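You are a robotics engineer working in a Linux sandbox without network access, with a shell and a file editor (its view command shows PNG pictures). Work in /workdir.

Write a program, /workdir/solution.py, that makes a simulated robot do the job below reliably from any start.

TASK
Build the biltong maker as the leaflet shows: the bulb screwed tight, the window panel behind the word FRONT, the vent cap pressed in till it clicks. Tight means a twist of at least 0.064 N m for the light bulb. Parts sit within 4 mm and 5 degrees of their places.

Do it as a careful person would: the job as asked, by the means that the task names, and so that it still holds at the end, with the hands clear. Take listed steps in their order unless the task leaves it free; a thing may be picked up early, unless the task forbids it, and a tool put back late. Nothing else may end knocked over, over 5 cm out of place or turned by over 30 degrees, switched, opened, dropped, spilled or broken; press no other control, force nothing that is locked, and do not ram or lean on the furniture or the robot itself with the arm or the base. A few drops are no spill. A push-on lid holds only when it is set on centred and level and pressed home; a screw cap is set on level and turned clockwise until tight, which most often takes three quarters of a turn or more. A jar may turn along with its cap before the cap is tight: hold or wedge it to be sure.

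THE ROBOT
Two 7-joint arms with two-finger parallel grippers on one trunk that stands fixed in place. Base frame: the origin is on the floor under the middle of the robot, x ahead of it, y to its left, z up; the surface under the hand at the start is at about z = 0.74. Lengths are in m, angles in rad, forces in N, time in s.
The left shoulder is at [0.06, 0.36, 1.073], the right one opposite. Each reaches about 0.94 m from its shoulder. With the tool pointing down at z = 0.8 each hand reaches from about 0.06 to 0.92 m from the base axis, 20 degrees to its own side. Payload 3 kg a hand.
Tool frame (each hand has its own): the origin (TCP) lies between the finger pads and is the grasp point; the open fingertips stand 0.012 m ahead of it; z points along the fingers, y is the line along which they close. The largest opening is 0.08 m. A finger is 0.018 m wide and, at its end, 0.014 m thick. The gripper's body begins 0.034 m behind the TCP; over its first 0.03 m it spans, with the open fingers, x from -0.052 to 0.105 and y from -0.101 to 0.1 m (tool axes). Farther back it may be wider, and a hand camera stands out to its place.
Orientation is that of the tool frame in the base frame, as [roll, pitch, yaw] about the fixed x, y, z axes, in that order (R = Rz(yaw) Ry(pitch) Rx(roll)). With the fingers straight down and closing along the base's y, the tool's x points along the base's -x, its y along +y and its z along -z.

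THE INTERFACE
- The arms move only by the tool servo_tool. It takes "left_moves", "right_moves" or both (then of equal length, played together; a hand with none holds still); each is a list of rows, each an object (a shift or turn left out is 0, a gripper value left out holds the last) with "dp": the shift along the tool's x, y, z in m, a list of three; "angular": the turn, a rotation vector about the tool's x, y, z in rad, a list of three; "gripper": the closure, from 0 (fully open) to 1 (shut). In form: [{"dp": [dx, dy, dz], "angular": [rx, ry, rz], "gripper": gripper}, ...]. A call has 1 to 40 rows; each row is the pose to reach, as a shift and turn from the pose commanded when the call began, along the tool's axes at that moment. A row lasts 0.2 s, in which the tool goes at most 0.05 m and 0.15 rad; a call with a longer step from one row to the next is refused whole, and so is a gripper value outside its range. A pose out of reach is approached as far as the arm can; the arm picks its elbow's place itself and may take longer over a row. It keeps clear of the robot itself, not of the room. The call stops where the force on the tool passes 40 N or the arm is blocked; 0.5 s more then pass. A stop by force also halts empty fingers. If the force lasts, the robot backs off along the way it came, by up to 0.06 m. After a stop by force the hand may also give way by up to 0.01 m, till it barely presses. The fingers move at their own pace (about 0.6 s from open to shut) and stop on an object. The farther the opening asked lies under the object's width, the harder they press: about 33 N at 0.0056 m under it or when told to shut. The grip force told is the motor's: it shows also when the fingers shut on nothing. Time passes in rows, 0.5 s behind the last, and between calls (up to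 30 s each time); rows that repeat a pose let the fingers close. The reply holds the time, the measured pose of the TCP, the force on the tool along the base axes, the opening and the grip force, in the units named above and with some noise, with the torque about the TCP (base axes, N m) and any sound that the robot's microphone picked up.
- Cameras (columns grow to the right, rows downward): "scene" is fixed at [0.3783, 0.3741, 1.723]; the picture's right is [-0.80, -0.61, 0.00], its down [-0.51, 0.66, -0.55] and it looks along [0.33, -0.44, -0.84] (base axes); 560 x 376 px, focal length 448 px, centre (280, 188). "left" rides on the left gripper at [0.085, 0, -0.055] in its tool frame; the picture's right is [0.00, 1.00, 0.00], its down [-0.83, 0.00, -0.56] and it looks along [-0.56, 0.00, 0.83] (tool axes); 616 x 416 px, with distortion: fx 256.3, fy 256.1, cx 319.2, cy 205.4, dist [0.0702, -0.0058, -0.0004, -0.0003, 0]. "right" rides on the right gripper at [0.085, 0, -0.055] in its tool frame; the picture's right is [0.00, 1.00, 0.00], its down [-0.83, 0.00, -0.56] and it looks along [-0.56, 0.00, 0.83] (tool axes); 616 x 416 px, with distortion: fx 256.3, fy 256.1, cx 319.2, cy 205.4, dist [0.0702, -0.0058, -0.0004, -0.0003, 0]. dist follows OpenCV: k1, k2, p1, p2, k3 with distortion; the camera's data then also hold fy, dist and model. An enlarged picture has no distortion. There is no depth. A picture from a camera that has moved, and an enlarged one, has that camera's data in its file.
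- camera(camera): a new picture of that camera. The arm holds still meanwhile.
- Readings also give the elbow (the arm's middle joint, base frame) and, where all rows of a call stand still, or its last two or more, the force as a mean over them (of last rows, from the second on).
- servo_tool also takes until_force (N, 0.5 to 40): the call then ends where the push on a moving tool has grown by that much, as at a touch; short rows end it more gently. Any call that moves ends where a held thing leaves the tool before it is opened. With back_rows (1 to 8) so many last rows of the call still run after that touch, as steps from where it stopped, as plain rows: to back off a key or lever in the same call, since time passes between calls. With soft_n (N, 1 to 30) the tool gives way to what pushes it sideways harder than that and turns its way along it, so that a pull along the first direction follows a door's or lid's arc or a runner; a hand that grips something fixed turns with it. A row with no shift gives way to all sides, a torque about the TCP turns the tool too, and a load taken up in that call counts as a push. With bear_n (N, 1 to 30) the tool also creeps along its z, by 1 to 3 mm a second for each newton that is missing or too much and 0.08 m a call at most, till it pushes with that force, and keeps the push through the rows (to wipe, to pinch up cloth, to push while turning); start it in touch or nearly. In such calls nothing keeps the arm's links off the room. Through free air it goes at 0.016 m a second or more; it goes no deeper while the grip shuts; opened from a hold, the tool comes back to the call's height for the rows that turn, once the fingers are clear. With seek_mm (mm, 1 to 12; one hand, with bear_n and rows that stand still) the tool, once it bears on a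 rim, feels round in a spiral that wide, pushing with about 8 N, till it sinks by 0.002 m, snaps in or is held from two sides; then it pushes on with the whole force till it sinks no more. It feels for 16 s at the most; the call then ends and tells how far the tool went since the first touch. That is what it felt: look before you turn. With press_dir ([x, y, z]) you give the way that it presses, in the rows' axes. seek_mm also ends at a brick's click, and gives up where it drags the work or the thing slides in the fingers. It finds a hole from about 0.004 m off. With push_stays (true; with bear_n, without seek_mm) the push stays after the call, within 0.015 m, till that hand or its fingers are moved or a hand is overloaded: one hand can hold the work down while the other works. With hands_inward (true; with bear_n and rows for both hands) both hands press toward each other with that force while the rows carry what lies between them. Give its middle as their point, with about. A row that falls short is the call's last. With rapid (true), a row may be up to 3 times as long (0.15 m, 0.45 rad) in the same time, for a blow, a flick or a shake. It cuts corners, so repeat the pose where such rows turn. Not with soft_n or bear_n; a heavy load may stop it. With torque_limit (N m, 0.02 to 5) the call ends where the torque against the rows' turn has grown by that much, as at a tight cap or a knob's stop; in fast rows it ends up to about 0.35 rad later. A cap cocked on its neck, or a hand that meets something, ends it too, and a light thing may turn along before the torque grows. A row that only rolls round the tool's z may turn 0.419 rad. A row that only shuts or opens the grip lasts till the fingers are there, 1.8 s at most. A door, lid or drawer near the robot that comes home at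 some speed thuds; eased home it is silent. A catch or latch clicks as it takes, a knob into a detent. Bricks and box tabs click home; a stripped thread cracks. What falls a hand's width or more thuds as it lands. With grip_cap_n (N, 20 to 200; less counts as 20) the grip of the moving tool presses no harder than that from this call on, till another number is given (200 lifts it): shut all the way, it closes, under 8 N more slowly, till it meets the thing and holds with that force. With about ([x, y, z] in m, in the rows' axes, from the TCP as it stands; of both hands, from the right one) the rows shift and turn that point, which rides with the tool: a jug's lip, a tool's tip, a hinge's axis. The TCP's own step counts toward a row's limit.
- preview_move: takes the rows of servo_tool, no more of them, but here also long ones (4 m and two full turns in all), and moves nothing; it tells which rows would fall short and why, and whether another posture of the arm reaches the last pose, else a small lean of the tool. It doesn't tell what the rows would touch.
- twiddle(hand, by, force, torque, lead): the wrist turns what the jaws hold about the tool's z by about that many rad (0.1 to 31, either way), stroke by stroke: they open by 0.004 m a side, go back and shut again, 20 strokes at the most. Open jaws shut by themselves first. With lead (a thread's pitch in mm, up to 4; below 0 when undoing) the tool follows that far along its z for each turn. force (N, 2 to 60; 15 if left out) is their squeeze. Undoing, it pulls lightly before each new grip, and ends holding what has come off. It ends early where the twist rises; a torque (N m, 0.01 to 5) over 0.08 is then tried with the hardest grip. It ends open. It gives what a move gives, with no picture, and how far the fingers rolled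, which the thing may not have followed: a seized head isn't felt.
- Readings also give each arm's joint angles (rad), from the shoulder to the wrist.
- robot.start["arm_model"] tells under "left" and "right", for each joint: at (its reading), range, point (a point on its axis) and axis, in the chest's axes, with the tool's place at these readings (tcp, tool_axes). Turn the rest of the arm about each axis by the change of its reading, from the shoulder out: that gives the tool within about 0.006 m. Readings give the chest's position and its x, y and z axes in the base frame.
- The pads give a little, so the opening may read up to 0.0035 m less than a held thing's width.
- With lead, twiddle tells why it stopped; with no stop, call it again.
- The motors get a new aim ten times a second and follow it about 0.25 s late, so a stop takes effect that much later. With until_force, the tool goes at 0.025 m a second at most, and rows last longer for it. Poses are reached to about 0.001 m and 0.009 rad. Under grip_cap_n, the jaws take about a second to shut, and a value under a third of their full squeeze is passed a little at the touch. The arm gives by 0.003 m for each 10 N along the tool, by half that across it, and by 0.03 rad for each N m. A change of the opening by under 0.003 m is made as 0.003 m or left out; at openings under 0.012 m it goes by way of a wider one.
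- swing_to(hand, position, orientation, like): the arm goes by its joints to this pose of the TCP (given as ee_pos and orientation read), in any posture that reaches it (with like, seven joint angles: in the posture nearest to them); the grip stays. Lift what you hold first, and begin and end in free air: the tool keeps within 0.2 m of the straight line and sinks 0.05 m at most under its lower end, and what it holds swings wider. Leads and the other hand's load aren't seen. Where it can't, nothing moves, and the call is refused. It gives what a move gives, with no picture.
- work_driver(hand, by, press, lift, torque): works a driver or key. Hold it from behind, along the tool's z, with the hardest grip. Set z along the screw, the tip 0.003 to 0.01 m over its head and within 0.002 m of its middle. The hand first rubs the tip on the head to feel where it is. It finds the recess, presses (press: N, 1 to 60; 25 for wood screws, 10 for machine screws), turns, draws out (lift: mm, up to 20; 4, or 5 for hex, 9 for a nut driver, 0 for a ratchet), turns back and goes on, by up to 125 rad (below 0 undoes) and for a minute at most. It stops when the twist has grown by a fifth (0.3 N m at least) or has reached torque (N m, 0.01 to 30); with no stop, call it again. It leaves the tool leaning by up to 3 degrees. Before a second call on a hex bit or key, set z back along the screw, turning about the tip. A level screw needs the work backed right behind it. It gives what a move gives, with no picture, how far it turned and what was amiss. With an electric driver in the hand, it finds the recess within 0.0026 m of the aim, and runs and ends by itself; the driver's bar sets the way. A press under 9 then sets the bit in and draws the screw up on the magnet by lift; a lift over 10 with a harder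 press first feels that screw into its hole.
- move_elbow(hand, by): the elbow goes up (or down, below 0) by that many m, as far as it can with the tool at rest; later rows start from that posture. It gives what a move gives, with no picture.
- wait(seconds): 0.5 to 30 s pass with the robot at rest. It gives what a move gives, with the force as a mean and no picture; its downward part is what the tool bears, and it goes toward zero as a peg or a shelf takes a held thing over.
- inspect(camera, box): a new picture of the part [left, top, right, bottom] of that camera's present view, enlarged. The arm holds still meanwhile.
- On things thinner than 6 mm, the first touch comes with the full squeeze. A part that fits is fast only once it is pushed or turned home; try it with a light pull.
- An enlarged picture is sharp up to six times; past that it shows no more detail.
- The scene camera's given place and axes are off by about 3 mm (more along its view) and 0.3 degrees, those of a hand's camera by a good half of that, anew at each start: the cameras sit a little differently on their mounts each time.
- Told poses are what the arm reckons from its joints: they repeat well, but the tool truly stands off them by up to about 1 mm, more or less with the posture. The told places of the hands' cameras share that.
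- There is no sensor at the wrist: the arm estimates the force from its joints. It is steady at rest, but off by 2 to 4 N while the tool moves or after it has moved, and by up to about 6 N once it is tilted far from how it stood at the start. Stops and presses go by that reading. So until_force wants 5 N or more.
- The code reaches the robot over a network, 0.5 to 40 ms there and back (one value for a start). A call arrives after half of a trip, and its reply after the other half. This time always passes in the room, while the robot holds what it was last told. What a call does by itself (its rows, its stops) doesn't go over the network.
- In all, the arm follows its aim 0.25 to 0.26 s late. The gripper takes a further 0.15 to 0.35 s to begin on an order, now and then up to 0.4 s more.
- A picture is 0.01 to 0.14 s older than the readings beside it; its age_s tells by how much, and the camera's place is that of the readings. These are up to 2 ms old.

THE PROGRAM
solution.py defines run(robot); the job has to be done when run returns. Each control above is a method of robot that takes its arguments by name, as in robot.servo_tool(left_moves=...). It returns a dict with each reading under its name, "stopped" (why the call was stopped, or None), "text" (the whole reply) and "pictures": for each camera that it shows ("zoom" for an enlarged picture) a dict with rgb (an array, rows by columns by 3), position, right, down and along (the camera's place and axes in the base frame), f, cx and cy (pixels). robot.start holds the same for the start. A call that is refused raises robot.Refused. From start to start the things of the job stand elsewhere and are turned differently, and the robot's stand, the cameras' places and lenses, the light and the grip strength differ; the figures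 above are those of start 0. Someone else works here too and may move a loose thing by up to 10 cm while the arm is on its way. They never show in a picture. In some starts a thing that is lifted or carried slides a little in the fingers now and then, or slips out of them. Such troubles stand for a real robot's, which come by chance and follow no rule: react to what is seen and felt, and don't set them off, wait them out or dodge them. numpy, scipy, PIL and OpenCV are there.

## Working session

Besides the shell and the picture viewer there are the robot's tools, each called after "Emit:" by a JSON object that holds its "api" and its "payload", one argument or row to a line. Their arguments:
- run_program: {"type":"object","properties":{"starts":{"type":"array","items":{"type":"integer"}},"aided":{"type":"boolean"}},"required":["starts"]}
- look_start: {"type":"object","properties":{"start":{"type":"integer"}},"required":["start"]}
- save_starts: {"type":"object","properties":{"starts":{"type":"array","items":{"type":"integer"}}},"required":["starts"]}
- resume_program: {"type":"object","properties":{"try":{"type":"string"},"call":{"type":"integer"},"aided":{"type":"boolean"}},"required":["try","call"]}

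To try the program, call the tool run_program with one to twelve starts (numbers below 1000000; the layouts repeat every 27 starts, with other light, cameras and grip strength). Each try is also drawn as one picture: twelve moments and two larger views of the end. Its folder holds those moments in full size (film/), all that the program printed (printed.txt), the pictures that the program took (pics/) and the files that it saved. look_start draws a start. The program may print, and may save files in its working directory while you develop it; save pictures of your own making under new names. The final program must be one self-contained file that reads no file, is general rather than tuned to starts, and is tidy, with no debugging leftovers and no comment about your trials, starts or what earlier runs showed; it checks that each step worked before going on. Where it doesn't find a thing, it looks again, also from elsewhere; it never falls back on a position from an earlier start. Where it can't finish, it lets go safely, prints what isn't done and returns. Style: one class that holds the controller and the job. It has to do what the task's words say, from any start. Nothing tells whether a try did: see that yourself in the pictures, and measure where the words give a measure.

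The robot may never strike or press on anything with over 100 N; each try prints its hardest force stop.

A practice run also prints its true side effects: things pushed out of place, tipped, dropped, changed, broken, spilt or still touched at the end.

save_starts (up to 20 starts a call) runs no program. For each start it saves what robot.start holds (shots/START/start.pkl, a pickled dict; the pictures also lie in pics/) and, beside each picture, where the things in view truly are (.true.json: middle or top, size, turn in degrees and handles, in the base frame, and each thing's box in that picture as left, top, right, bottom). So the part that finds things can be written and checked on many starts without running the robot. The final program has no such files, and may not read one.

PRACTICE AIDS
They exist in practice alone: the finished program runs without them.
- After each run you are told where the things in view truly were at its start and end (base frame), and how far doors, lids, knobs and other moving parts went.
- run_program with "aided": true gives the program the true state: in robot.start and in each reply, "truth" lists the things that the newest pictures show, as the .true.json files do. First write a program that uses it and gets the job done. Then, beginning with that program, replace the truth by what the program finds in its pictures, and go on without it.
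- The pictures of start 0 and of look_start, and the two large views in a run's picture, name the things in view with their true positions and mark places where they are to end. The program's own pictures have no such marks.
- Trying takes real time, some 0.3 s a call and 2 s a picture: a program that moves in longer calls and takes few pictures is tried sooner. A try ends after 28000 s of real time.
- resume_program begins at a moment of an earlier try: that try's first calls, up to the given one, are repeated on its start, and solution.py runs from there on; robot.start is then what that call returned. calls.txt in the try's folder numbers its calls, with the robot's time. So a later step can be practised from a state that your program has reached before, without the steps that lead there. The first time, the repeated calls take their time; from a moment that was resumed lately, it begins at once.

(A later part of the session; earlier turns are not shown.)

```bash
cd /workdir && cat src/20_vision.py src/30_motion.py
```

```text
def make_view(picture, hand, tool_pose, hands):
    """A picture with its camera's told place on the hand and the hands that may hide things."""
    camera = np.eye(4)
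    camera[:3] = np.array([picture[key] for key in ("right", "down", "along", "position")]).T
    colour = np.log(cv2.GaussianBlur(picture["rgb"].astype(np.float32), (0, 0), 0.6) + 8)
    return SimpleNamespace(colour=colour, focal=picture["f"], hand=hand, hands=hands,
                           centre=np.array([picture["cx"], picture["cy"]]) - 0.5,
                           tool=tool_pose, lens=inverse(tool_pose) @ camera, camera=camera)


def project(view, points):
    local = apply(inverse(view.camera), points)
    return local[..., :2] / np.maximum(local[..., 2:], 1e-3) * view.focal + view.centre


def in_picture(view, pixels):
    return ((pixels > 2) & (pixels < np.array(view.colour.shape[1::-1]) - 3)).all(-1)


def sample(image, pixels):
    flat = pixels.reshape(-1, pixels.shape[-2], 2).astype(np.float32)
    values = cv2.remap(image, flat, None, cv2.INTER_LINEAR, borderMode=cv2.BORDER_REPLICATE)
    return values.reshape(pixels.shape[:-1] + image.shape[2:])


def hidden(eye, points, things, skin=0.0007):
    """Which of the points the things hide from the eye."""
    blocked = np.zeros(points.shape[:-1], bool)
    for item in things:
        into = inverse(item.pose)
        start = apply(into, eye)
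        rays = apply(into, points) - start
        rays[np.abs(rays) < 1e-9] = 1e-9
        for low, high in item.shape.boxes:
            if ((low < start) & (start < high)).all():
                continue
            first, second = (low + skin - start) / rays, (high - skin - start) / rays
            enter, leave = np.minimum(first, second).max(-1), np.maximum(first, second).min(-1)
            blocked |= (enter < leave) & (enter > 0) & (enter < 1)
    return blocked


def colour_map(view, name):
    """How surely each pixel shows the named colour, from 0 to 1."""
    red, green, blue = np.moveaxis(view.colour, -1, 0)
    warm, light = red - blue, view.colour.mean(-1)

    def above(value, level, width):
        return np.clip((value - level) / width + 0.5, 0, 1)

    leaf = above(green - (red + blue) / 2, 0.12, 0.06) * (1 - above(warm, 0.15, 0.1))
    wood, table = above(warm, 0.22, 0.12), above(-warm, 0.2, 0.1) * (1 - leaf)
    plain = np.clip(1 - wood - table - leaf, 0, 1)
    level = np.median(light[table > 0.5]) if (table > 0.5).any() else np.median(light)
    white = plain * above(light, min(level + 0.25, 5.4), 0.2)
    return {"wood": wood, "table": table, "green": leaf, "plain": plain, "white": white,
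            "grey": plain - white, "tinted": 1 - plain, "solid": 1 - table,
            "dark": above(level - light, 0.45, 0.4) * (1 - table)}[name].astype(np.float32)


def plan_view(views, name, height, grid):
    """The named colour as the views show it at this height, and where they show it at all."""
    points = np.dstack([grid, np.full(grid.shape[:2], height)])
    total, weight = np.zeros((2,) + grid.shape[:2], np.float32)
    for view in views:
        eye, pixels = view.camera[:3, 3], project(view, points)
        if not hasattr(view, "free"):
            view.free = free_pixels(view)
        steep = unit(eye - points)[..., 2] ** 6
        seen = steep * in_picture(view, pixels) * sample(view.free, pixels)
        total += seen * sample(colour_map(view, name), pixels)
        weight += seen
    return (total + 0.003) / (weight + 0.01)


def free_pixels(view):
    """A mask of the pixels that no hand covers."""
    mask = np.ones(view.colour.shape[:2], np.float32)
    for hand in view.hands:
        for corners in hand.shape.boxes:
            points = apply(hand.pose, box_skin(corners, 0.03))
            points = points[apply(inverse(view.camera), points)[:, 2] > 0.03]
            if len(points):
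                hull = cv2.convexHull(project(view, points).astype(np.int32))
                cv2.fillConvexPoly(mask, hull, 0.0)
    return mask


def scan(views, kind, height, region, count=1, step=0.003):
    """The likeliest places of a kind of thing standing at this height, with their scores."""
    form = SHAPES[kind]
    pad = int(0.19 / step)
    xs, ys = (np.arange(low - pad * step, high + pad * step, step) for low, high in region)
    grid = np.dstack(np.meshgrid(xs, ys, indexing="ij"))
    maps = [plan_view(views, name, height + points[0, 2], grid) for name, points in form.marks]
    rows, columns = len(xs) - 2 * pad, len(ys) - 2 * pad
    yaws = np.arange(-90, 90, 3.0) if form.period else [0.0]
    best, best_yaw = np.zeros((2, rows, columns), np.float32)
    for yaw in yaws:
        score = np.ones((rows, columns), np.float32)
        for colours, (_, points) in zip(maps, form.marks):
            cells = np.round(apply(turn("z", yaw), points)[:, :2] / step).astype(int) + pad
            score *= 0.1 + 0.9 * sum(colours[i:i + rows, j:j + columns] for i, j in cells) / len(cells)
        best_yaw[score > best] = yaw
        best = np.maximum(best, score)
    found = []
    for _ in range(count):
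        i, j = np.unravel_index(best.argmax(), best.shape)
        pose = shift(xs[i + pad], ys[j + pad], height) @ turn("z", best_yaw[i, j])
        found.append((float(best[i, j]) ** (1 / len(maps)), pose))
        cv2.circle(best, (int(j), int(i)), int(0.012 / step), 0.0, -1)
    return found


def lines_of(item, eye):
    """The pieces of line that a thing shows to an eye, in the thing's frame."""
    eye = apply(inverse(item.pose), eye)
    lines = [item.shape.pieces]
    for start, end, radius in item.shape.tubes:
        ends = np.array([start, end], float)
        side = unit(np.cross(ends[1] - ends[0], eye - ends[0])) * radius
        lines.append(pieces([ends + side, ends - side]))
    for centre, radius in item.shape.balls:
        sight = eye - centre
        share = radius / np.linalg.norm(sight)
        across = unit(np.cross(sight, (0.3, 0.1, 1)))
        axes = np.array([across, np.cross(unit(sight), across), unit(sight)])
        rim = np.array(ring(radius * np.sqrt(1 - share ** 2), radius * share)) @ axes
        lines.append(rim[rim.mean(1)[:, 2] > -0.5 * radius] + centre)
    return np.concatenate(lines)


def lever(frame, points, gradients):
    """How values with these gradients at these points change with a twist in this frame."""
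    local = gradients @ frame[:3, :3]
    return np.c_[local, np.cross(apply(inverse(frame), points), local)]


def trace(view, item, others, reach, peaks=6):
    """Looks for edges in a picture, up to reach to both sides of each visible line of a thing."""
    eye = view.camera[:3, 3]
    lines = apply(item.pose, lines_of(item, eye))
    ends = project(view, lines)
    length = np.linalg.norm(ends[:, 1] - ends[:, 0], axis=1)
    depth = apply(inverse(view.camera), lines.mean(1))[:, 2]
    keep = in_picture(view, ends).all(1) & (length > 1.5) & (depth > 0.03)
    tested = lines[:, :1] + np.array([0.1, 0.5, 0.9])[:, None] * (lines[:, 1:] - lines[:, :1])
    keep[keep] = ~hidden(eye, tested[keep], [item, *others, *view.hands]).any(1)
    if keep.sum() < 3:
        return None
    lines, ends, length, depth = lines[keep], ends[keep], length[keep], depth[keep]
    along, pixel = ends[:, 1] - ends[:, 0], depth / view.focal
    normal = unit(along[:, ::-1] * (1, -1))
    half = int(np.clip(reach / np.median(pixel), 4, 90))
    spots = ends[:, :1] + np.linspace(0.1, 0.9, 8)[:, None] * along[:, None]
    steps = np.arange(-half - 2, half + 3)
    profile = sample(view.colour, spots[:, :, None] + steps[:, None] * normal[:, None, None]).mean(1)
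    slope = np.linalg.norm(profile[:, 2:] - profile[:, :-2], axis=-1)
    before, at, after = slope[:, :-2], slope[:, 1:-1], slope[:, 2:]
    crest = np.where((at >= before) & (at > after) & (at > 0.025), at, 0)
    place = steps[2:-2] + (before - after) / np.minimum(2 * (before - 2 * at + after), -1e-6)
    order = np.argsort(-crest, axis=1)[:, :peaks]
    crest, place = (np.take_along_axis(values, order, 1) for values in (crest, place))
    middle = lines.mean(1)
    sideways = np.c_[normal, -dot(normal, project(view, middle) - view.centre) / view.focal]
    return SimpleNamespace(view=view, item=item, points=middle, pixel=pixel,
                           gradients=sideways @ view.camera[:3, :3].T,
                           weight=np.clip(length / 12, 0.3, 1), strength=crest / (crest + 0.12),
                           offsets=np.where(crest > 0, place, 0) * pixel[:, None])


def settle(traces, rows, sigmas, spent, starts, scales):
    """From each start, the steps that bring the lines onto nearby edges; the best one is given.

    rows tell how each line moves with the unknowns, sigmas how far these may be off, and spent
    how far they have gone already.
    """
    offsets, strength, pixel, weight = (np.concatenate([getattr(t, key) for t in traces])
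                                        for key in ("offsets", "strength", "pixel", "weight"))
    noise = np.hypot(0.0005, 0.5 * pixel)
    steps = starts
    for scale in scales:
        width = np.hypot(scale, 0.7 * pixel)[:, None]
        gaps = offsets - (steps @ rows.T)[..., None]
        pull = strength / (1 + (gaps / width) ** 2) ** 2
        pick = pull.argmax(-1)
        aims = offsets[np.arange(len(offsets)), pick]
        match = pull.max(-1) * weight
        weighted = rows.T * (match / np.hypot(noise, scale / 2) ** 2)[:, None]
        normal = weighted @ rows + np.diag(sigmas ** -2.0)
        right = dot(weighted, aims[:, None]) - spent / sigmas ** 2
        steps = np.linalg.solve(normal, right[..., None])[..., 0]
    score = match.sum(1) - 0.15 * (((steps + spent) / sigmas) ** 2).sum(1)
    best = score.argmax()
    return steps[best], match[best], weight, normal[best]


def fit(views, loose, fixed, mounts, calibrate=False):
    """Moves the loose things till their lines lie on the edges in the views.

    loose holds pairs of a thing and how far its pose may be off, as a shift and a turn in its
    pivot's frame. Each view's camera gives a little too; with calibrate, so do the camera mounts.
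    Each loose thing gets a quality, from 0 to 1, and the spread left in its pose.
    """
    items = [item for item, _ in loose]
    sigmas = [np.r_[sigma[:3], np.radians(sigma[3:])] + 1e-5 for _, sigma in loose]
    sigmas += [VIEW_ERROR] * len(views) + [MOUNT_ERROR * (1 if calibrate else 1e-3)] * len(HANDS)
    sigmas = np.array(sigmas)
    spent = np.zeros_like(sigmas)
    priors, told = [item.pose for item in items], dict(mounts)
    random = np.random.default_rng(0)

    def place_all():
        for item, prior, step in zip(items, priors, spent):
            item.pose = prior @ item.pivot @ twist(step) @ inverse(item.pivot)
        for hand, step in zip(HANDS, spent[-len(HANDS):]):
            mounts[hand] = told[hand] @ CAMERA @ twist(step) @ inverse(CAMERA)
        for view, step in zip(views, spent[len(items):]):
            view.camera = view.tool @ mounts[view.hand] @ view.lens @ twist(step)

    def improve(chosen, reach, starts, scales):
        place_all()
        traces, rows = [], []
        for (v, view), i in product(enumerate(views), chosen):
            found = trace(view, items[i], [o for o in (*items, *fixed) if o is not items[i]], reach)
            if found:
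                block = np.zeros((len(found.points),) + sigmas.shape)
                joints = {i: (1, items[i].pose @ items[i].pivot), len(items) + v: (-1, view.camera),
                          HANDS.index(view.hand) - len(HANDS): (-1, view.tool @ CAMERA)}
                for index, (sign, frame) in joints.items():
                    block[:, index] = sign * lever(frame, found.points, found.gradients)
                traces.append(found)
                rows.append(block.reshape(len(block), -1))
        if not traces:
            return
        step, match, weight, normal = settle(traces, np.vstack(rows), sigmas.ravel(), spent.ravel(),
                                             starts.reshape(len(starts), -1), scales)
        moved = [*chosen, *range(len(items), len(spent))]
        spent[moved] += step.reshape(spent.shape)[moved]
        owners = np.concatenate([[id(t.item)] * len(t.points) for t in traces])
        spread = np.sqrt(np.diag(np.linalg.inv(normal))).reshape(spent.shape)
        for i in chosen:
            own = owners == id(items[i])
            items[i].quality = match[own].sum() / (weight[own].sum() + 2)
            items[i].spread = spread[i]

    for i, item in enumerate(items):
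        item.quality, item.spread = 0.0, sigmas[i]
        size = np.linalg.norm(item.shape.skin - item.pivot[:3, 3], axis=1).max()
        play = sigmas[i, :3].max() + size * sigmas[i, 3:].max()
        starts = np.zeros((80,) + sigmas.shape)
        starts[1:, i] = random.normal(size=(79, 6)) * sigmas[i]
        first = np.clip(play / 4, 0.001, 0.004)
        improve([i], 2 * play + 0.004, starts, np.geomspace(first, 0.0007, 7))
    for scale in (0.001, 0.0006):
        improve(range(len(items)), 0.004, np.zeros((1,) + sigmas.shape), [scale, 0.0005, 0.0004])
    place_all()


def lean_of(item, base_pose):
    """The angle by which a built-in panel leans; other parts don't lean."""
    top = apply(inverse(base_pose @ item.seat) @ item.pose, (0, 0, PANEL_HEIGHT))
    return -np.degrees(top[1] / PANEL_HEIGHT) if item.kind in PANELS else 0.0


def overlaps(item, things, depth):
    """Whether a thing reaches this deep into one of the others; a rod may lie in its rest."""
    things = [other for other in things if {other.kind, item.kind} != {"rest", "rod"}]
    depth = min(depth, np.ptp(item.shape.skin, axis=0).min() / 3)
    return clearance(item.pose[None], item.shape.boxes, things)[0] < -depth


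def wide_seat(end):
    """The seat of the back panel (1) or the window (-1) in the base's frame."""
    return shift(end * GROOVE_X, 0, GROOVE_FLOOR) @ turn("z", -90 * end)


def gauze_seat(end):
    return shift(0, end * GROOVE_Y, GROOVE_FLOOR) @ turn("z", 90 + 90 * end)


def rod_seat(notch):
    return shift(notch * NOTCH_PITCH, 0, GROOVE_FLOOR + NOTCH_FLOOR + ROD_RADIUS)


def walls(base_pose):
    """The room that the four panels will take, with some to spare."""
    return obstacle(base_pose, *(corners for side in (1, -1) for corners in (
        box((side * 0.063, side * 0.082), 0.122, (0, BOX_TOP)),
        box(0.082, (side * 0.09, side * 0.122), (0, BOX_TOP)))))


def shortfall(value, enough):
    """A cost that is nothing at enough, one at zero and forbidding below zero."""
    return np.clip(1 - value / enough, 0, None) ** 2 + FORBIDDEN * (value < 0)


class Builder:
    """The robot's controller, what it knows of the table, and the steps of the job."""

    def __init__(self, robot):
        self.robot, self.now = robot, robot.start
        chest = shift(*self.now["chest position"])
        chest[:3, :3] = np.transpose(self.now["chest axes"])
        self.models = {hand: {**self.now["arm_model"][hand], "chest": chest} for hand in HANDS}
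        self.shoulders = {hand: apply(chest, self.models[hand]["point"][0]) for hand in HANDS}
        self.lenses = self.now["pictures"]
        self.mounts = {hand: np.eye(4) for hand in HANDS}
        self.held = dict.fromkeys(HANDS)
        self.courses = {hand: [] for hand in HANDS}
        self.room = [obstacle(np.eye(4), box((0.4, 2), 2, (0, TABLE)))]
        self.things = []
        self.base = self.base_start = None
        self.views = []
        self.passes = {}
        self.sounds = []

    # Moving

    def call(self, name, **arguments):
        reply = getattr(self.robot, name)(**arguments)
        self.now = {**self.now, **reply}
        self.sounds += [line for line in reply["text"].splitlines() if line.startswith("heard")]
        for hand, item in self.held.items():
            if item:
                item.pose = self.pose(hand) @ inverse(item.pivot)
                if self.width(hand) < 0.6 * item.gripped - 0.0002:
                    self.forget_hold(hand)
                    raise RuntimeError(f"the {item.kind} slipped out of the fingers")
        return reply

    def forget_hold(self, hand):
        if self.held[hand]:
            self.held[hand].pivot, self.held[hand] = np.eye(4), None

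    def hand_with(self, item):
        return next((hand for hand in HANDS if self.held[hand] is item), None)

    def pose(self, hand):
        return shift(*self.now[hand + "_ee_pos"]) @ turn("xyz", np.degrees(self.now[hand + "_orientation"]))

    def width(self, hand):
        return self.now[hand + "_width"]

    def joints(self, hand):
        return np.array(self.now[hand + "_joint angles"])

    def others(self, *items):
        return [other for other in self.things if not any(other is item for item in items)]

    def arm(self, hand):
        """The hand and its arm where they are, as obstacles."""
        links = links_at(hand, self.models[hand], [self.joints(hand)])
        return [obstacle(self.pose(hand), *hand_boxes(self.width(hand))),
                *(obstacle(poses[0], *boxes) for poses, boxes in links)]

    def arm_at(self, hand, *poses):
        """The hand and its arm at each of the tool poses, with the elbow up, as obstacles."""
        return [obstacle(place, *boxes) for places, boxes in self.limbs(hand, np.array(poses)) for place in places]

    def limbs(self, hand, poses):
        return [(poses, hand_boxes(OPEN)), *arm_links(hand, self.shoulders[hand], poses)[1]]

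    def margins(self, hand, poses, width, things, load=None):
        """For each tool pose: the reach to spare, the arm's clearance, and that of fingers and load."""
        spare, links = arm_links(hand, self.shoulders[hand], poses)
        things, boxes = things + self.room, hand_boxes(width)
        body = [clearance(poses, boxes[:5], things)]
        body += [clearance(places, corners, things) for places, corners in links]
        tip = clearance(poses, boxes[5:], things)
        if load:
            tip = np.minimum(tip, clearance(poses @ inverse(load.pivot), load.shape.boxes, things))
        return spare, np.min(body, axis=0), tip

    def follow(self, hand, path, width=None, **options):
        """Sends the tool through the poses, one to a row, and tells whether it got through."""
        grip = {} if width is None else {"gripper": float(np.clip(1 - width / OPEN, 0, 1))}
        for first in range(0, len(path), 40):
            steps = [untwist(inverse(self.pose(hand)) @ pose) for pose in path[first:first + 40]]
            rows = [{"dp": step[:3].tolist(), "angular": step[3:].tolist(), **grip} for step in steps]
            self.call("servo_tool", **{hand + "_moves": rows}, **options)
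            if self.now["stopped"]:
                return False
        return True

    def move(self, hand, *goals, step=None, **options):
        """Moves the tool straight from goal to goal."""
        stops = [tool_angles(hand, pose) for pose in (self.pose(hand), *goals)]
        step = step or (0.022 if self.held[hand] else 0.038)
        return self.follow(hand, path_through(stops, step, ease=True), **options)

    def set_width(self, hand, width):
        closure = float(np.clip(1 - width / OPEN, 0, 1))
        self.call("servo_tool", **{hand + "_moves": [{"gripper": closure}, {}]})

    def path_to(self, hand, *stops):
        """The tool's pose, and from there on the poses by which it passes the stops."""
        here = self.pose(hand)
        return np.concatenate([here[None], path_through([tool_angles(hand, here), *stops], 0.02)])

    def route(self, hand, goal, things):
        """The stops of a clear way to the goal, as tool angles, and how far it is from being clear."""
        ways = ways_between(tool_angles(hand, self.pose(hand)), tool_angles(hand, goal))
        best = None
        for way in ways:
            path = self.path_to(hand, *way)
            ramp = 0.004 * np.arange(len(path)) - 0.003
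            lack = 0
            margins = self.margins(hand, path, self.width(hand), things, self.held[hand])
            for values, enough in zip(margins, (0.012, 0.018, 0.018)):
                wanted = np.minimum(enough, np.minimum(values[0] + ramp, values[-1] + ramp[::-1]))
                lack = max(lack, (wanted - values).max())
            if best is None or lack < best[1]:
                best = way, lack
            if lack <= 0:
                break
        return best

    def travel(self, hand, *course):
        """Takes the tool to the first pose of a course, ready to go on straight through the rest."""
        other, things = OTHER[hand], self.others(self.held[hand])
        self.courses[hand] = course
        if not self.held[other] and not self.parked(other) and self.crosses(hand, course, things):
            self.park(other)
        self.go(hand, course[0], things)
        if len(course) > 1:
            path = self.path_to(hand, *(tool_angles(hand, pose) for pose in course[1:]))
            self.swing(hand, self.best_swing(hand, path, things + self.arm(other), 10)[2])

    def crosses(self, hand, course, things):
        """Whether the way to a course, or the course itself, leads close by the other arm."""
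        way, _ = self.route(hand, course[0], things)
        path = self.path_to(hand, *way, *(tool_angles(hand, pose) for pose in course))
        _, *alone = self.margins(hand, path, OPEN, [], self.held[hand])
        _, *beside = self.margins(hand, path, OPEN, self.arm(OTHER[hand]), self.held[hand])
        return (np.array(beside) < np.minimum(alone, 0.03)).any()

    def go(self, hand, goal, things):
        things = things + self.arm(OTHER[hand])
        way, lack = self.route(hand, goal, things)
        if lack > 0.01:
            raise RuntimeError(f"the {hand} hand finds no clear way")
        for stop in way[1:]:
            self.advance(hand, stop, things)
        miss = untwist(inverse(goal) @ self.pose(hand))
        if np.linalg.norm(miss[:3]) > 0.01 or np.linalg.norm(miss[3:]) > 0.08:
            raise RuntimeError(f"the {hand} hand fell short of its goal")

    def advance(self, hand, end, things):
        """Goes one leg of a way, in parts if the elbow would else drift into something."""
        path = self.path_to(hand, end)
        cost, lack, swing = self.best_swing(hand, path, things, 30)
        if cost > 0.003 and len(path) > 6:
            self.advance(hand, (tool_angles(hand, path[0]) + end) / 2, things)
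            self.advance(hand, end, things)
        elif lack > 0.02:
            raise RuntimeError(f"the {hand} elbow finds no clear way")
        else:
            self.swing(hand, swing)
            if not self.move(hand, path[-1]):
                raise RuntimeError(f"the {hand} hand met something on its way")

    def best_swing(self, hand, path, things, swivel_left):
        """How to swing the elbow so that it stays clear, though it drifts round, along the path.

        It gives a cost, the clearance or reach that is still lacking, and the joint angles to pass.
        At the path's end the elbow should be no farther round than swivel_left.
        """
        def gaps(links):
            return np.min([clearance(places, boxes, things + self.room) for places, boxes in links], 0)

        model, options = self.models[hand], []
        wanted = np.minimum(gaps(arm_links(hand, self.shoulders[hand], path)[1]) - 0.004, 0.025)
        for third in (self.joints(hand)[2], 0, 0.3, -0.3, 0.6, -0.6, 0.9, -0.9):
            swing = joints_round(model, self.joints(hand), third)
            postures, miss = joints_along(model, swing[-1], path)
            before, after = (gaps(links_at(hand, model, part)) for part in (swing, postures))
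            lack = max(min(before[0], wanted[0]) - before.min(), (wanted - after).max(), miss - 0.002, 0)
            drift = max(abs(swivel_of(model, postures[-1])) - swivel_left, 40 * (abs(postures[-1][2]) - 1), 0)
            options.append((lack + drift / 2000, lack, swing))
            if options[-1][0] < 0.001:
                break
        return min(options, key=lambda option: option[0])

    def swing(self, hand, postures):
        """Swings the elbow through the postures, in steps so small that the tool keeps its place."""
        place = {"position": self.now[hand + "_ee_pos"], "orientation": self.now[hand + "_orientation"]}
        for angles in postures[:0:-12][::-1]:
            self.call("swing_to", hand=hand, like=angles.tolist(), **place)

    def parked(self, hand):
        return np.linalg.norm(self.pose(hand)[:3, 3] - PARK[hand]) < 0.02

    def park(self, hand):
        self.go(hand, tool(PARK[hand]), self.others(self.held[hand]))
```

```bash
cd /workdir && cat src/40_look.py src/50_handle.py
```

```text
    # Looking

    def look(self, hand, points=None):
        """An enlarged picture of the points, or of nearly all that the hand's camera sees."""
        lens = self.lenses[hand]
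        size = np.array(lens["rgb"].shape[1::-1])
        low, high = size * (0.1, 0), size * (0.9, 0.8)
        if points is not None:
            local = apply(inverse(self.pose(hand) @ CAMERA), points)
            spots = np.clip(local[:, :2] / np.maximum(local[:, 2:], 0.02), -1.3, 1.3)
            spots *= 1 + lens["dist"][0] * dot(spots, spots)[:, None]
            pixels = spots * lens["f"] + (lens["cx"], lens["cy"])
            low = np.clip(pixels.min(0) - 15, 0, size - 70)
            high = np.clip(pixels.max(0) + 15, low + 70, size)
        reply = self.call("inspect", camera=hand, box=[int(value) for value in (*low, *high)])
        hands = [self.arm(hand)[0], *self.arm(OTHER[hand])]
        view = make_view(reply["pictures"]["zoom"], hand, self.pose(hand), hands)
        view.camera = view.tool @ self.mounts[hand] @ view.lens
        return view

    def vantage(self, hand, points, azimuth, elevation, distance):
        """A free tool pose from which the camera sees the points, looking about the given way."""
        options = product(np.arange(-90, 91, 15), range(-9, 76, 12), (-0.05, 0, 0.07, 0.15),
                          (0, 25, -25), (0, 15))
        around, dips, farther, aside, raised = np.array(list(options)).T
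        sights = sight_line(azimuth + around, dips)
        eyes = (points.min(0) + points.max(0)) / 2 - sights * (distance + farther[:, None])
        poses = tool_poses(np.c_[eyes, azimuth + around + aside, 0 * aside, 56 - dips + raised])
        poses = poses @ shift(*-CAMERA[:3, 3])
        cost = (angle_between(sights, sight_line(azimuth, elevation)) / 25 + 5 * np.abs(farther)
                + np.abs(aside) / 100 + raised / 100)
        load = self.held[OTHER[hand]]
        arm = self.arm(OTHER[hand]) if load else []
        ahead = self.arm_at(OTHER[hand], *self.courses[OTHER[hand]][-2:]) if load else []
        spare, body, tip = self.margins(hand, poses, OPEN, self.things + arm + ahead)
        cost += shortfall(spare - 0.015, 0.03) + shortfall(np.minimum(body, tip) - 0.02, 0.028)
        cost += FORBIDDEN * (poses[:, 0, 3] < NEAREST)
        order = np.argsort(cost)[:60]
        for i in order:
            local = apply(inverse(poses[i] @ CAMERA), points)
            outside = (np.abs(local[:, :2]) > local[:, 2:] * (1.1, 0.75)).any(1)
            screens = [*self.others(load), *arm, obstacle(poses[i], *hand_boxes(OPEN))]
            cost[i] += 4 * (outside | hidden(eyes[i], points, screens, skin=0.002)).mean()
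        best = order[cost[order].argmin()]
        return poses[best], cost[best]

    def observe(self, hand, points, azimuth, elevation, distance=0.3, frame=None):
        """Goes to see the points, and takes a picture of the frame's points or of these."""
        pose, cost = self.vantage(hand, points, azimuth, elevation, distance)
        if cost >= FORBIDDEN:
            raise RuntimeError(f"the {hand} hand finds no place to look from")
        self.travel(hand, pose)
        return self.look(hand, points if frame is None else frame)

    def refit(self, views, *loose, calibrate=False):
        """Fits things to the views, and tells whether all of them were found there."""
        items, before = [item for item, _ in loose], self.base.pose
        fit(views, loose, self.others(*items), self.mounts, calibrate)
        for item in self.things:
            if item.seat is not None:
                carried = before if any(item is other for other in self.others(*items)) else self.base.pose
                item.pose = self.base.pose @ item.seat @ turn("x", lean_of(item, carried))
        for hand, item in self.held.items():
            if item:
                item.pivot = inverse(item.pose) @ self.pose(hand)
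        return all(item.quality > FOUND for item in items)

    def search(self, views, kind, things, region=WORKSPACE):
        """The best thing of a kind in the views that overlaps none of these things, or None."""
        height = TABLE + {"bulb": 0.004, "rod": 0.013}.get(kind, 0)
        found = []
        for score, pose in scan(views, kind, height, region, {"rod": 10, "holder": 10}.get(kind, 3)):
            item = thing(kind, pose)
            if kind == "rod":
                pose[2, 3] = TABLE + (ROD_ON_REST if self.on_rest(pose) else ROD_RADIUS)
            if score < 0.7 or overlaps(item, things, 0.012):
                continue
            standing = self.in_slots(item, "window") if kind == "holder" else []
            fit(views, [(item, ROUGHLY)], things + standing, self.mounts)
            if item.quality > FOUND and not overlaps(item, things, 0.003):
                found.append((score ** 2 * item.quality, item))
        return max(found, key=lambda pair: pair[0])[1] if found else None

    def on_rest(self, pose):
        return any((np.abs(apply(inverse(rest.pose), pose[:3, 3])[:2]) < (0.045, 0.05)).all()
                   for rest in self.all_of("rest"))

    def all_of(self, *kinds):
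        return [item for item in self.things if item.kind in kinds]

    def in_slots(self, holder, kind):
        return [thing(kind, holder.pose @ shift(0, SLOT_PITCH * (slot - 1.5), SLOT_FLOOR))
                for slot in range(4)]

    def overview(self, stations):
        """Pictures of the table from above, the hands at each pair of places in turn."""
        views = []
        for station in stations:
            for hand, (x, y) in station.items():
                if not self.held[hand]:
                    self.travel(hand, tool((x, y, 1.23), tilt=-8))
                    views.append(self.look(hand))
        return views

    def rise(self):
        """Takes both hands up from where they start, to see the table from above."""
        for hand in HANDS:
            x, y, z = self.pose(hand)[:3, 3]
            self.move(hand, tool((max(x, 0.5), y, z + 0.02)), tool((max(x, 0.55), min(y, 0.3), 1.2)))

    def survey(self):
        """Finds all the parts, the holder, the rod rest and what stands round them."""
        self.things, self.room = [], self.room[:1]
        views = self.overview(STATIONS)
        for kind in ("base", "lid", "holder", "pan", "rest", "rod", "rod", "rod", "bulb", "cap"):
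            item = self.search(views, kind, self.things)
            if not item:
                views += self.overview(MORE_STATIONS)
                item = self.search(views, kind, self.things)
            if not item:
                raise RuntimeError(f"no {kind} is to be seen")
            self.things.append(item)
            if kind == "base":
                self.base = item
                self.find_room(views)
            elif kind == "holder":
                self.things += self.in_slots(item, "window")
        self.room.append(obstacle(self.all_of("bulb")[0].pose, *disc_boxes(0.02, (-0.004, 0.02))))
        self.views, self.base_start = views, self.base.pose
        self.calibrate(views)
        self.find_panels(views)

    def find_room(self, views):
        """Takes what lies left of the table's edge, and the paper behind the base, as tall obstacles."""
        xs, ys = np.arange(0.5, 1.2, 0.005), np.arange(-0.8, 0.9, 0.005)
        grid = np.dstack(np.meshgrid(xs, ys, indexing="ij"))
        table = plan_view(views, "table", TABLE, grid)[xs < 0.8] > 0.6
        boxes = [box((-1, 2), (ys[table.mean(0) > 0.3].max(), 2), (0, 2))]
        paper = (plan_view(views, "plain", TABLE, grid) > 0.7).astype(np.uint8)
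        paper = cv2.morphologyEx(paper, cv2.MORPH_OPEN, np.ones((2, 10), np.uint8))
        x, y, _ = self.base.pose[:3, 3]
        for left in np.arange(y + 0.1, y - 0.6, -0.1):
            rows = paper[:, (ys <= left) & (ys > left - 0.1)].any(1) & (xs > x + 0.12)
            if rows.any():
                foot = xs[rows.argmax()]
                boxes += [box((foot + lean, 2), (left - 0.1, left), (0, TABLE + height))
                          for lean, height in ((0, 0.1), (0.02, 0.2), (0.04, 0.28))]
        self.room.append(obstacle(np.eye(4), *boxes))

    def calibrate(self, views):
        """Looks at the base from several sides to learn how the cameras sit, and where FRONT is."""
        socket = apply(self.base.pose, [(0, 0, UPRIGHT_TOP - 0.03)])
        frame = apply(self.base.pose, self.base.shape.skin)
        close = []
        for hand in reversed(HANDS):
            for azimuth, elevation in ((15, 75), (80, 55), (0, 40)):
                close.append(self.observe(hand, socket, -SIDE[hand] * azimuth, elevation, 0.28, frame))
        if not self.refit(close + views, (self.base, ROUGHLY), calibrate=True):
            raise RuntimeError("the base is not where it was seen")
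        face = np.array(list(product([-0.085], np.linspace(-0.06, 0.06, 120), np.linspace(0.01, 0.026, 12))))
        light = sample(close[-1].colour, project(close[-1], apply(self.base.pose, face))).mean(-1)
        if (light < np.percentile(light, 70) - 0.35).mean() < 0.05:
            self.base.pose = self.base.pose @ turn("z", 180)

    def find_panels(self, views):
        """Tells which panel stands in each slot of the holder, and how."""
        holder = self.all_of("holder")[0]
        frame = apply(holder.pose, box_skin(box(0.123, 0.1, (0, BOX_TOP)), 1))
        tops = apply(holder.pose, box_skin(box((-0.1, 0), 0.08, (0.15, BOX_TOP)), 1))
        views = views + [self.observe("left", tops, heading(holder.pose) + aside, 45, 0.33, frame)
                         for aside in (-20, 10)]
        self.refit(views, (holder, ROUGHLY))
        self.things = self.others(*self.all_of("window"))
        panels = self.in_slots(holder, "window")
        for slot, blank in enumerate(panels):
            options = [thing("window", blank.pose), thing("gauze", blank.pose),
                       thing("gauze", blank.pose @ turn("z", 180))]
            for option in options:
                fit(views, [(option, STANDING)], self.things + panels[:slot] + panels[slot + 1:], self.mounts)
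            panels[slot] = max(options, key=lambda option: option.quality)
        wide = [panel for panel in panels if panel.kind == "window"]
        if len(wide) != 2:
            raise RuntimeError("the holder doesn't hold two wide and two gauze panels")
        edge = dots(0.1, (0, 0), PANEL_HEIGHT, 0.01)
        green = colour_map(views[-1], "green")
        max(wide, key=lambda panel: sample(green, project(views[-1], apply(panel.pose, edge))).mean()).kind = "back"
        self.things += panels

    def look_round(self, item, directions):
        """Pictures of a thing from these directions, each by the free hand that gets there best."""
        views, points = [], skin_of(item)
        for azimuth, elevation in directions:
            cost, hand = min((self.vantage(hand, points, azimuth, elevation, 0.35)[1], hand)
                             for hand in HANDS if not self.held[hand])
            if cost < FORBIDDEN:
                frame = apply(shift(*item.pose[:3, 3]), box_skin(box(0.12, 0.12, 0), 1))
                views.append(self.observe(hand, points, azimuth, elevation, 0.35, np.vstack([points, frame])))
        return views

    def find_again(self, part):
        """Looks over the table anew, for this part above all, and follows what has been moved."""
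        views = self.overview(STATIONS)
        if part and not self.hand_with(part):
            below = thing(part.kind, shift(z=part.home[2, 3] - part.pose[2, 3]) @ part.pose)
            views += self.look_round(below, [(0, 75), (0, 45)])
        for item in self.all_of("base", "holder", "lid", "pan", "rest", "rod", "bulb", "cap", *PANELS):
            if item.seat is None and not self.hand_with(item) and item is not part:
                self.follow_up(item, views)
        if part and not self.hand_with(part) and not self.follow_up(part, views):
            if not self.follow_up(part, views + self.overview(MORE_STATIONS)):
                raise RuntimeError(f"the {part.kind} is nowhere to be seen")

    def follow_up(self, item, views):
        """Finds a thing where it was, or else wherever it fits better, and tells whether it did."""
        riders = [other for other in self.things if self.rides_on(other, item)]
        things = self.others(item, *riders)
        options = [thing(item.kind, pose) for pose in (item.pose, item.home)]
        for option in options:
            fit(views, [(option, SLID if item.kind in PANELS else ROUGHLY)], things + riders, self.mounts)
        if item.kind not in PANELS:
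            options.append(self.search(views, item.kind, things))
        best = max(filter(None, options), key=lambda option: option.quality)
        if best.quality < FOUND:
            return False
        if best.quality > options[0].quality + 0.03 or item.kind in PANELS:
            if item.shape.period == 180 and abs(wrap(heading(best.pose) - heading(item.pose))) > 90:
                best.pose = best.pose @ turn("z", 180)
            for rider in riders:
                rider.pose = rider.home = best.pose @ inverse(item.pose) @ rider.pose
            item.pose = item.home = best.pose
        return True

    def rides_on(self, item, carrier):
        """Whether a thing goes along when the base or the holder is moved."""
        if carrier.kind == "holder":
            inside = np.abs(apply(inverse(carrier.pose), item.pose[:3, 3])) < (0.1, 0.1, 0.02)
            return item.kind in PANELS and inside.all()
        return carrier.kind == "base" and item.seat is not None

    # Handling

    def strain(self, hand, poses, width, things):
        """A cost for how near the worst tool pose along the first axis comes to the limits."""
        things = things + self.arm_at(OTHER[hand], tool(PARK[OTHER[hand]]))
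        spare, body, tip = self.margins(hand, poses.reshape(-1, 4, 4), width, things)
        cost = shortfall(spare, 0.04) + shortfall(body, 0.012) + shortfall(tip, 0.003)
        return cost.reshape(poses.shape[:-2]).max(0)

    def passing_costs(self, kind, giver):
        """For each meeting place and each two grips, the cost of passing a panel to the other hand."""
        how = HANDLING[kind]
        if id(how) not in self.passes:
            costs = []
            for poses in np.array(MEETINGS)[:, None] @ how.grips:
                limbs = self.limbs("right", poses)
                gaps = np.array([np.min([clearance(places, boxes, self.arm_at("left", pose))
                                         for places, boxes in limbs], 0) for pose in poses])
                left, right = (shortfall(arm_links(hand, self.shoulders[hand], poses)[0], 0.04)
                               for hand in HANDS)
                costs.append(left[:, None] + right + shortfall(gaps - 0.005, 0.02))
            self.passes[id(how)] = np.array(costs)
        costs = self.passes[id(how)]
        return HANDOVER + how.costs + (costs if giver == "left" else costs.transpose(0, 2, 1))

    def plan(self, item, way, things):
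        """The best way to get a part through the poses of the way, the last one being its seat.

        It gives the cost, the hand and grip that take the part, the hand and grip that place it,
        and the spin with which it goes into the seat.
        """
        how = HANDLING[item.kind]
        grips = how.grips
        palm = clearance(item.pose @ grips, hand_boxes(how.opening)[:5], [item])
        costs = how.costs + shortfall(palm, 0.008)
        taken = np.concatenate([[item.pose @ grips @ shift(z=-STANDOFF), item.pose @ grips],
                                lifting(item)[:, None] @ grips])
        placed = np.array(way)[:, None, None] @ how.spins[:, None] @ grips
        placed = np.concatenate([placed, placed[-1:] @ shift(z=-RETREAT / 2)])
        take = {hand: self.strain(hand, taken, how.opening, things) for hand in HANDS}
        if self.hand_with(item):
            take = {hand: np.full(len(grips), np.inf) for hand in HANDS}
            take[self.hand_with(item)][np.abs(grips - item.pivot).sum((1, 2)).argmin()] = 0
        place = {hand: self.strain(hand, placed, how.opening, things) for hand in HANDS}
        plans = []
        for giver, taker in (*zip(HANDS, HANDS), *OTHER.items()):
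            if giver == taker:
                link = np.where(np.eye(len(grips)), 0, np.inf)[None]
            elif item.kind in PANELS and min(plan.cost for plan in plans) > HANDOVER:
                link = self.passing_costs(item.kind, giver)
            else:
                break
            total = (costs + take[giver])[:, None] + link + place[taker].min(0)
            meeting, first, second = np.unravel_index(total.argmin(), total.shape)
            plans.append(SimpleNamespace(
                cost=total.min(), giver=giver, first=grips[first], meeting=MEETINGS[meeting], hand=taker,
                grip=grips[second], spin=how.spins[place[taker][:, second].argmin()]))
        return min(plans, key=lambda plan: plan.cost)

    def grasp(self, hand, item, grip, sigma):
        """Goes to the part, looks where exactly it is, and shuts the fingers on it."""
        how = HANDLING[item.kind]
        onward = [] if self.held[OTHER[hand]] else lifting(item) @ grip
        self.travel(hand, item.pose @ grip @ shift(z=-STANDOFF), item.pose @ grip, *onward)
        near = item.shape.skin[np.linalg.norm(item.shape.skin - grip[:3, 3], axis=1) < 0.3]
        if not self.refit([self.look(hand, apply(item.pose, near))], (item, sigma)):
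            raise RuntimeError(f"the {item.kind} is not where it was seen")
        self.set_width(hand, how.opening)
        goal = item.pose @ grip
        self.move(hand, goal @ shift(z=-0.035), step=0.012)
        if self.move(hand, goal, step=0.005, until_force=10):
            self.call("servo_tool", **{hand + "_moves": [{"gripper": 1}] * 3}, grip_cap_n=how.force)
        if self.now["stopped"] or abs(self.width(hand) - how.width + 0.001) > 0.004:
            self.release(hand, how.opening)
            raise RuntimeError(f"the fingers didn't get round the {item.kind}")
        if not self.hand_with(item):
            item.home = item.pose
        item.gripped, item.pivot = self.width(hand), grip.copy()
        self.held = {hand: item, OTHER[hand]: None}

    def release(self, hand, opening):
        """Opens the fingers and draws them back."""
        self.forget_hold(hand)
        self.set_width(hand, opening)
        self.move(hand, self.pose(hand) @ shift(z=-RETREAT), step=0.012)

    def fetch(self, item, entry, path):
        """Takes a part in by the poses of the entry, so that it can go on along the path."""
        plan = self.plan(item, entry + path, self.others(item))
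        if plan.cost >= FORBIDDEN:
            raise RuntimeError(f"there is no way to get the {item.kind} to its place")
        if not self.hand_with(item):
            self.grasp(plan.giver, item, plan.first, STANDING if item.kind in PANELS else ROUGHLY)
            for pose, step in zip(lifting(item), (0.006, 0.016)):
                self.move(plan.giver, pose @ item.pivot, step=step)
        if plan.hand != plan.giver:
            self.travel(plan.giver, plan.meeting @ item.pivot, plan.meeting @ item.pivot)
            self.grasp(plan.hand, item, plan.grip, SLID)
            self.release(plan.giver, HANDLING[item.kind].opening + 0.02)
        course = np.array(entry + path[-1:]) @ plan.spin @ item.pivot
        self.travel(plan.hand, *course, course[-1] @ shift(z=-RETREAT))
        self.move(plan.hand, *course[:-1], step=0.012)
        return plan.hand, plan.spin

    def sight(self, hand, anchors, directions):
        """Looks at the held part and at what it goes into, with both cameras, and fits them."""
        item, side = self.held[hand], SIDE[hand]
        parts = [item, *(anchor for anchor, _ in anchors)]
        distance = 0.2 + np.ptp(item.shape.skin[:, 2]) * 0.6
        views = [self.look(hand)]
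        views += [self.observe(OTHER[hand], skin_of(item), side * azimuth, elevation, distance,
                               skin_of(*parts)) for azimuth, elevation in directions]
        self.refit(views, (item, HELD), *anchors)
        slid = thing(item.kind, item.pose)
        slid.pivot = item.pivot
        fit(views, [(slid, SLID)], self.others(item), self.mounts)
        if slid.quality > item.quality + 0.08:
            item.pose, item.pivot = slid.pose, inverse(slid.pose) @ self.pose(hand)
            self.refit(views, (item, HELD), *anchors)
        if min(item.quality, max(anchor.quality for anchor, _ in anchors)) < FOUND:
            raise RuntimeError(f"the {item.kind} or its seat is not where it should be")

    def insert(self, hand, poses):
        """Takes the held part through the poses till it bears, and tells whether it is then down."""
        item = self.held[hand]
        goals = [pose @ item.pivot for pose in poses]
        self.move(hand, goals[0], step=0.008)
        self.move(hand, *goals[1:], shift(z=-0.003) @ goals[-1], step=0.004, until_force=6)
        return self.pose(hand)[2, 3] - goals[-1][2, 3] < 0.003

    def install(self, item, entry, path, anchors, directions, across):
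        """Fetches a part and sets it into its seat; gives the hand, which still holds it.

        path gives the poses into the seat for a grip; the part is seen from the directions, as
        azimuths toward the holding hand and elevations, at the entry's last pose. Where it doesn't
        go down, it is seen anew and tried a little to either side, across.
        """
        hand, spin = self.fetch(item, entry, path(np.eye(4)))
        for nudge in (0, 1, -1, 2, -2):
            self.sight(hand, anchors, directions)
            poses = path(spin @ item.pivot)
            aside = shift(*poses[-1][:3, :3] @ np.multiply(across, nudge))
            if self.insert(hand, [aside @ pose @ spin for pose in poses]):
                return hand
            rise = shift(z=poses[0][2, 3] - item.pose[2, 3])
            self.move(hand, rise @ self.pose(hand), entry[-1] @ spin @ item.pivot, step=0.006)
        raise RuntimeError(f"the {item.kind} doesn't go into its seat")

    def confirm(self, hand, item, seat, anchors):
        """Lets go of a part that is set down, and checks that it has settled in its seat."""
        self.release(hand, HANDLING[item.kind].opening)
        parts = [item, *(anchor for anchor, _ in anchors)]
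        views = [self.look(eye, skin_of(*parts)) for eye in HANDS]
        if not self.seated(item, seat, anchors, views):
            views += self.look_round(item, [(30, 50), (-30, 50)])
            if not self.seated(item, seat, anchors, views):
                raise RuntimeError(f"the {item.kind} has not settled in its seat")

    def seated(self, item, seat, anchors, views):
        """Whether the views show a part in its seat; if so, it counts as built in from now on."""
        self.refit(views, (item, SET_DOWN), *anchors)
        found = inverse(self.base.pose) @ item.pose
        seat = min(seat @ HANDLING[item.kind].spins, key=lambda pose: np.abs(pose - found).sum())
        middle = item.shape.skin.mean(0)
        off = np.linalg.norm(apply(found, middle) - apply(seat, middle))
        axes = [2] if item.shape.period == 0 else [1] if item.kind == "rod" else [0, 2]
        askew = angle_between(found[:3, axes].T, seat[:3, axes].T).max()
        if item.quality > FOUND and off < SEATED_SHIFT and askew < SEATED_TURN:
            item.seat = seat
        return item.seat is not None

    def put_back(self, hand):
        """Sets the held part down where it was taken from, or on what it meets above that place."""
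        item = self.held[hand]
        way = np.array([*lifting(thing(item.kind, item.home))[::-1], item.home]) @ item.pivot
        self.travel(hand, *way)
        self.move(hand, *way[1:], step=0.005, until_force=6)
        self.release(hand, HANDLING[item.kind].opening)

    def set_down(self, hand):
        """Lowers the held part till it bears on whatever is below, and lets go."""
        item = self.held[hand]
        self.move(hand, shift(z=TABLE - skin_of(item)[:, 2].min()) @ self.pose(hand), step=0.005, until_force=6)
        self.release(hand, HANDLING[item.kind].opening)
```

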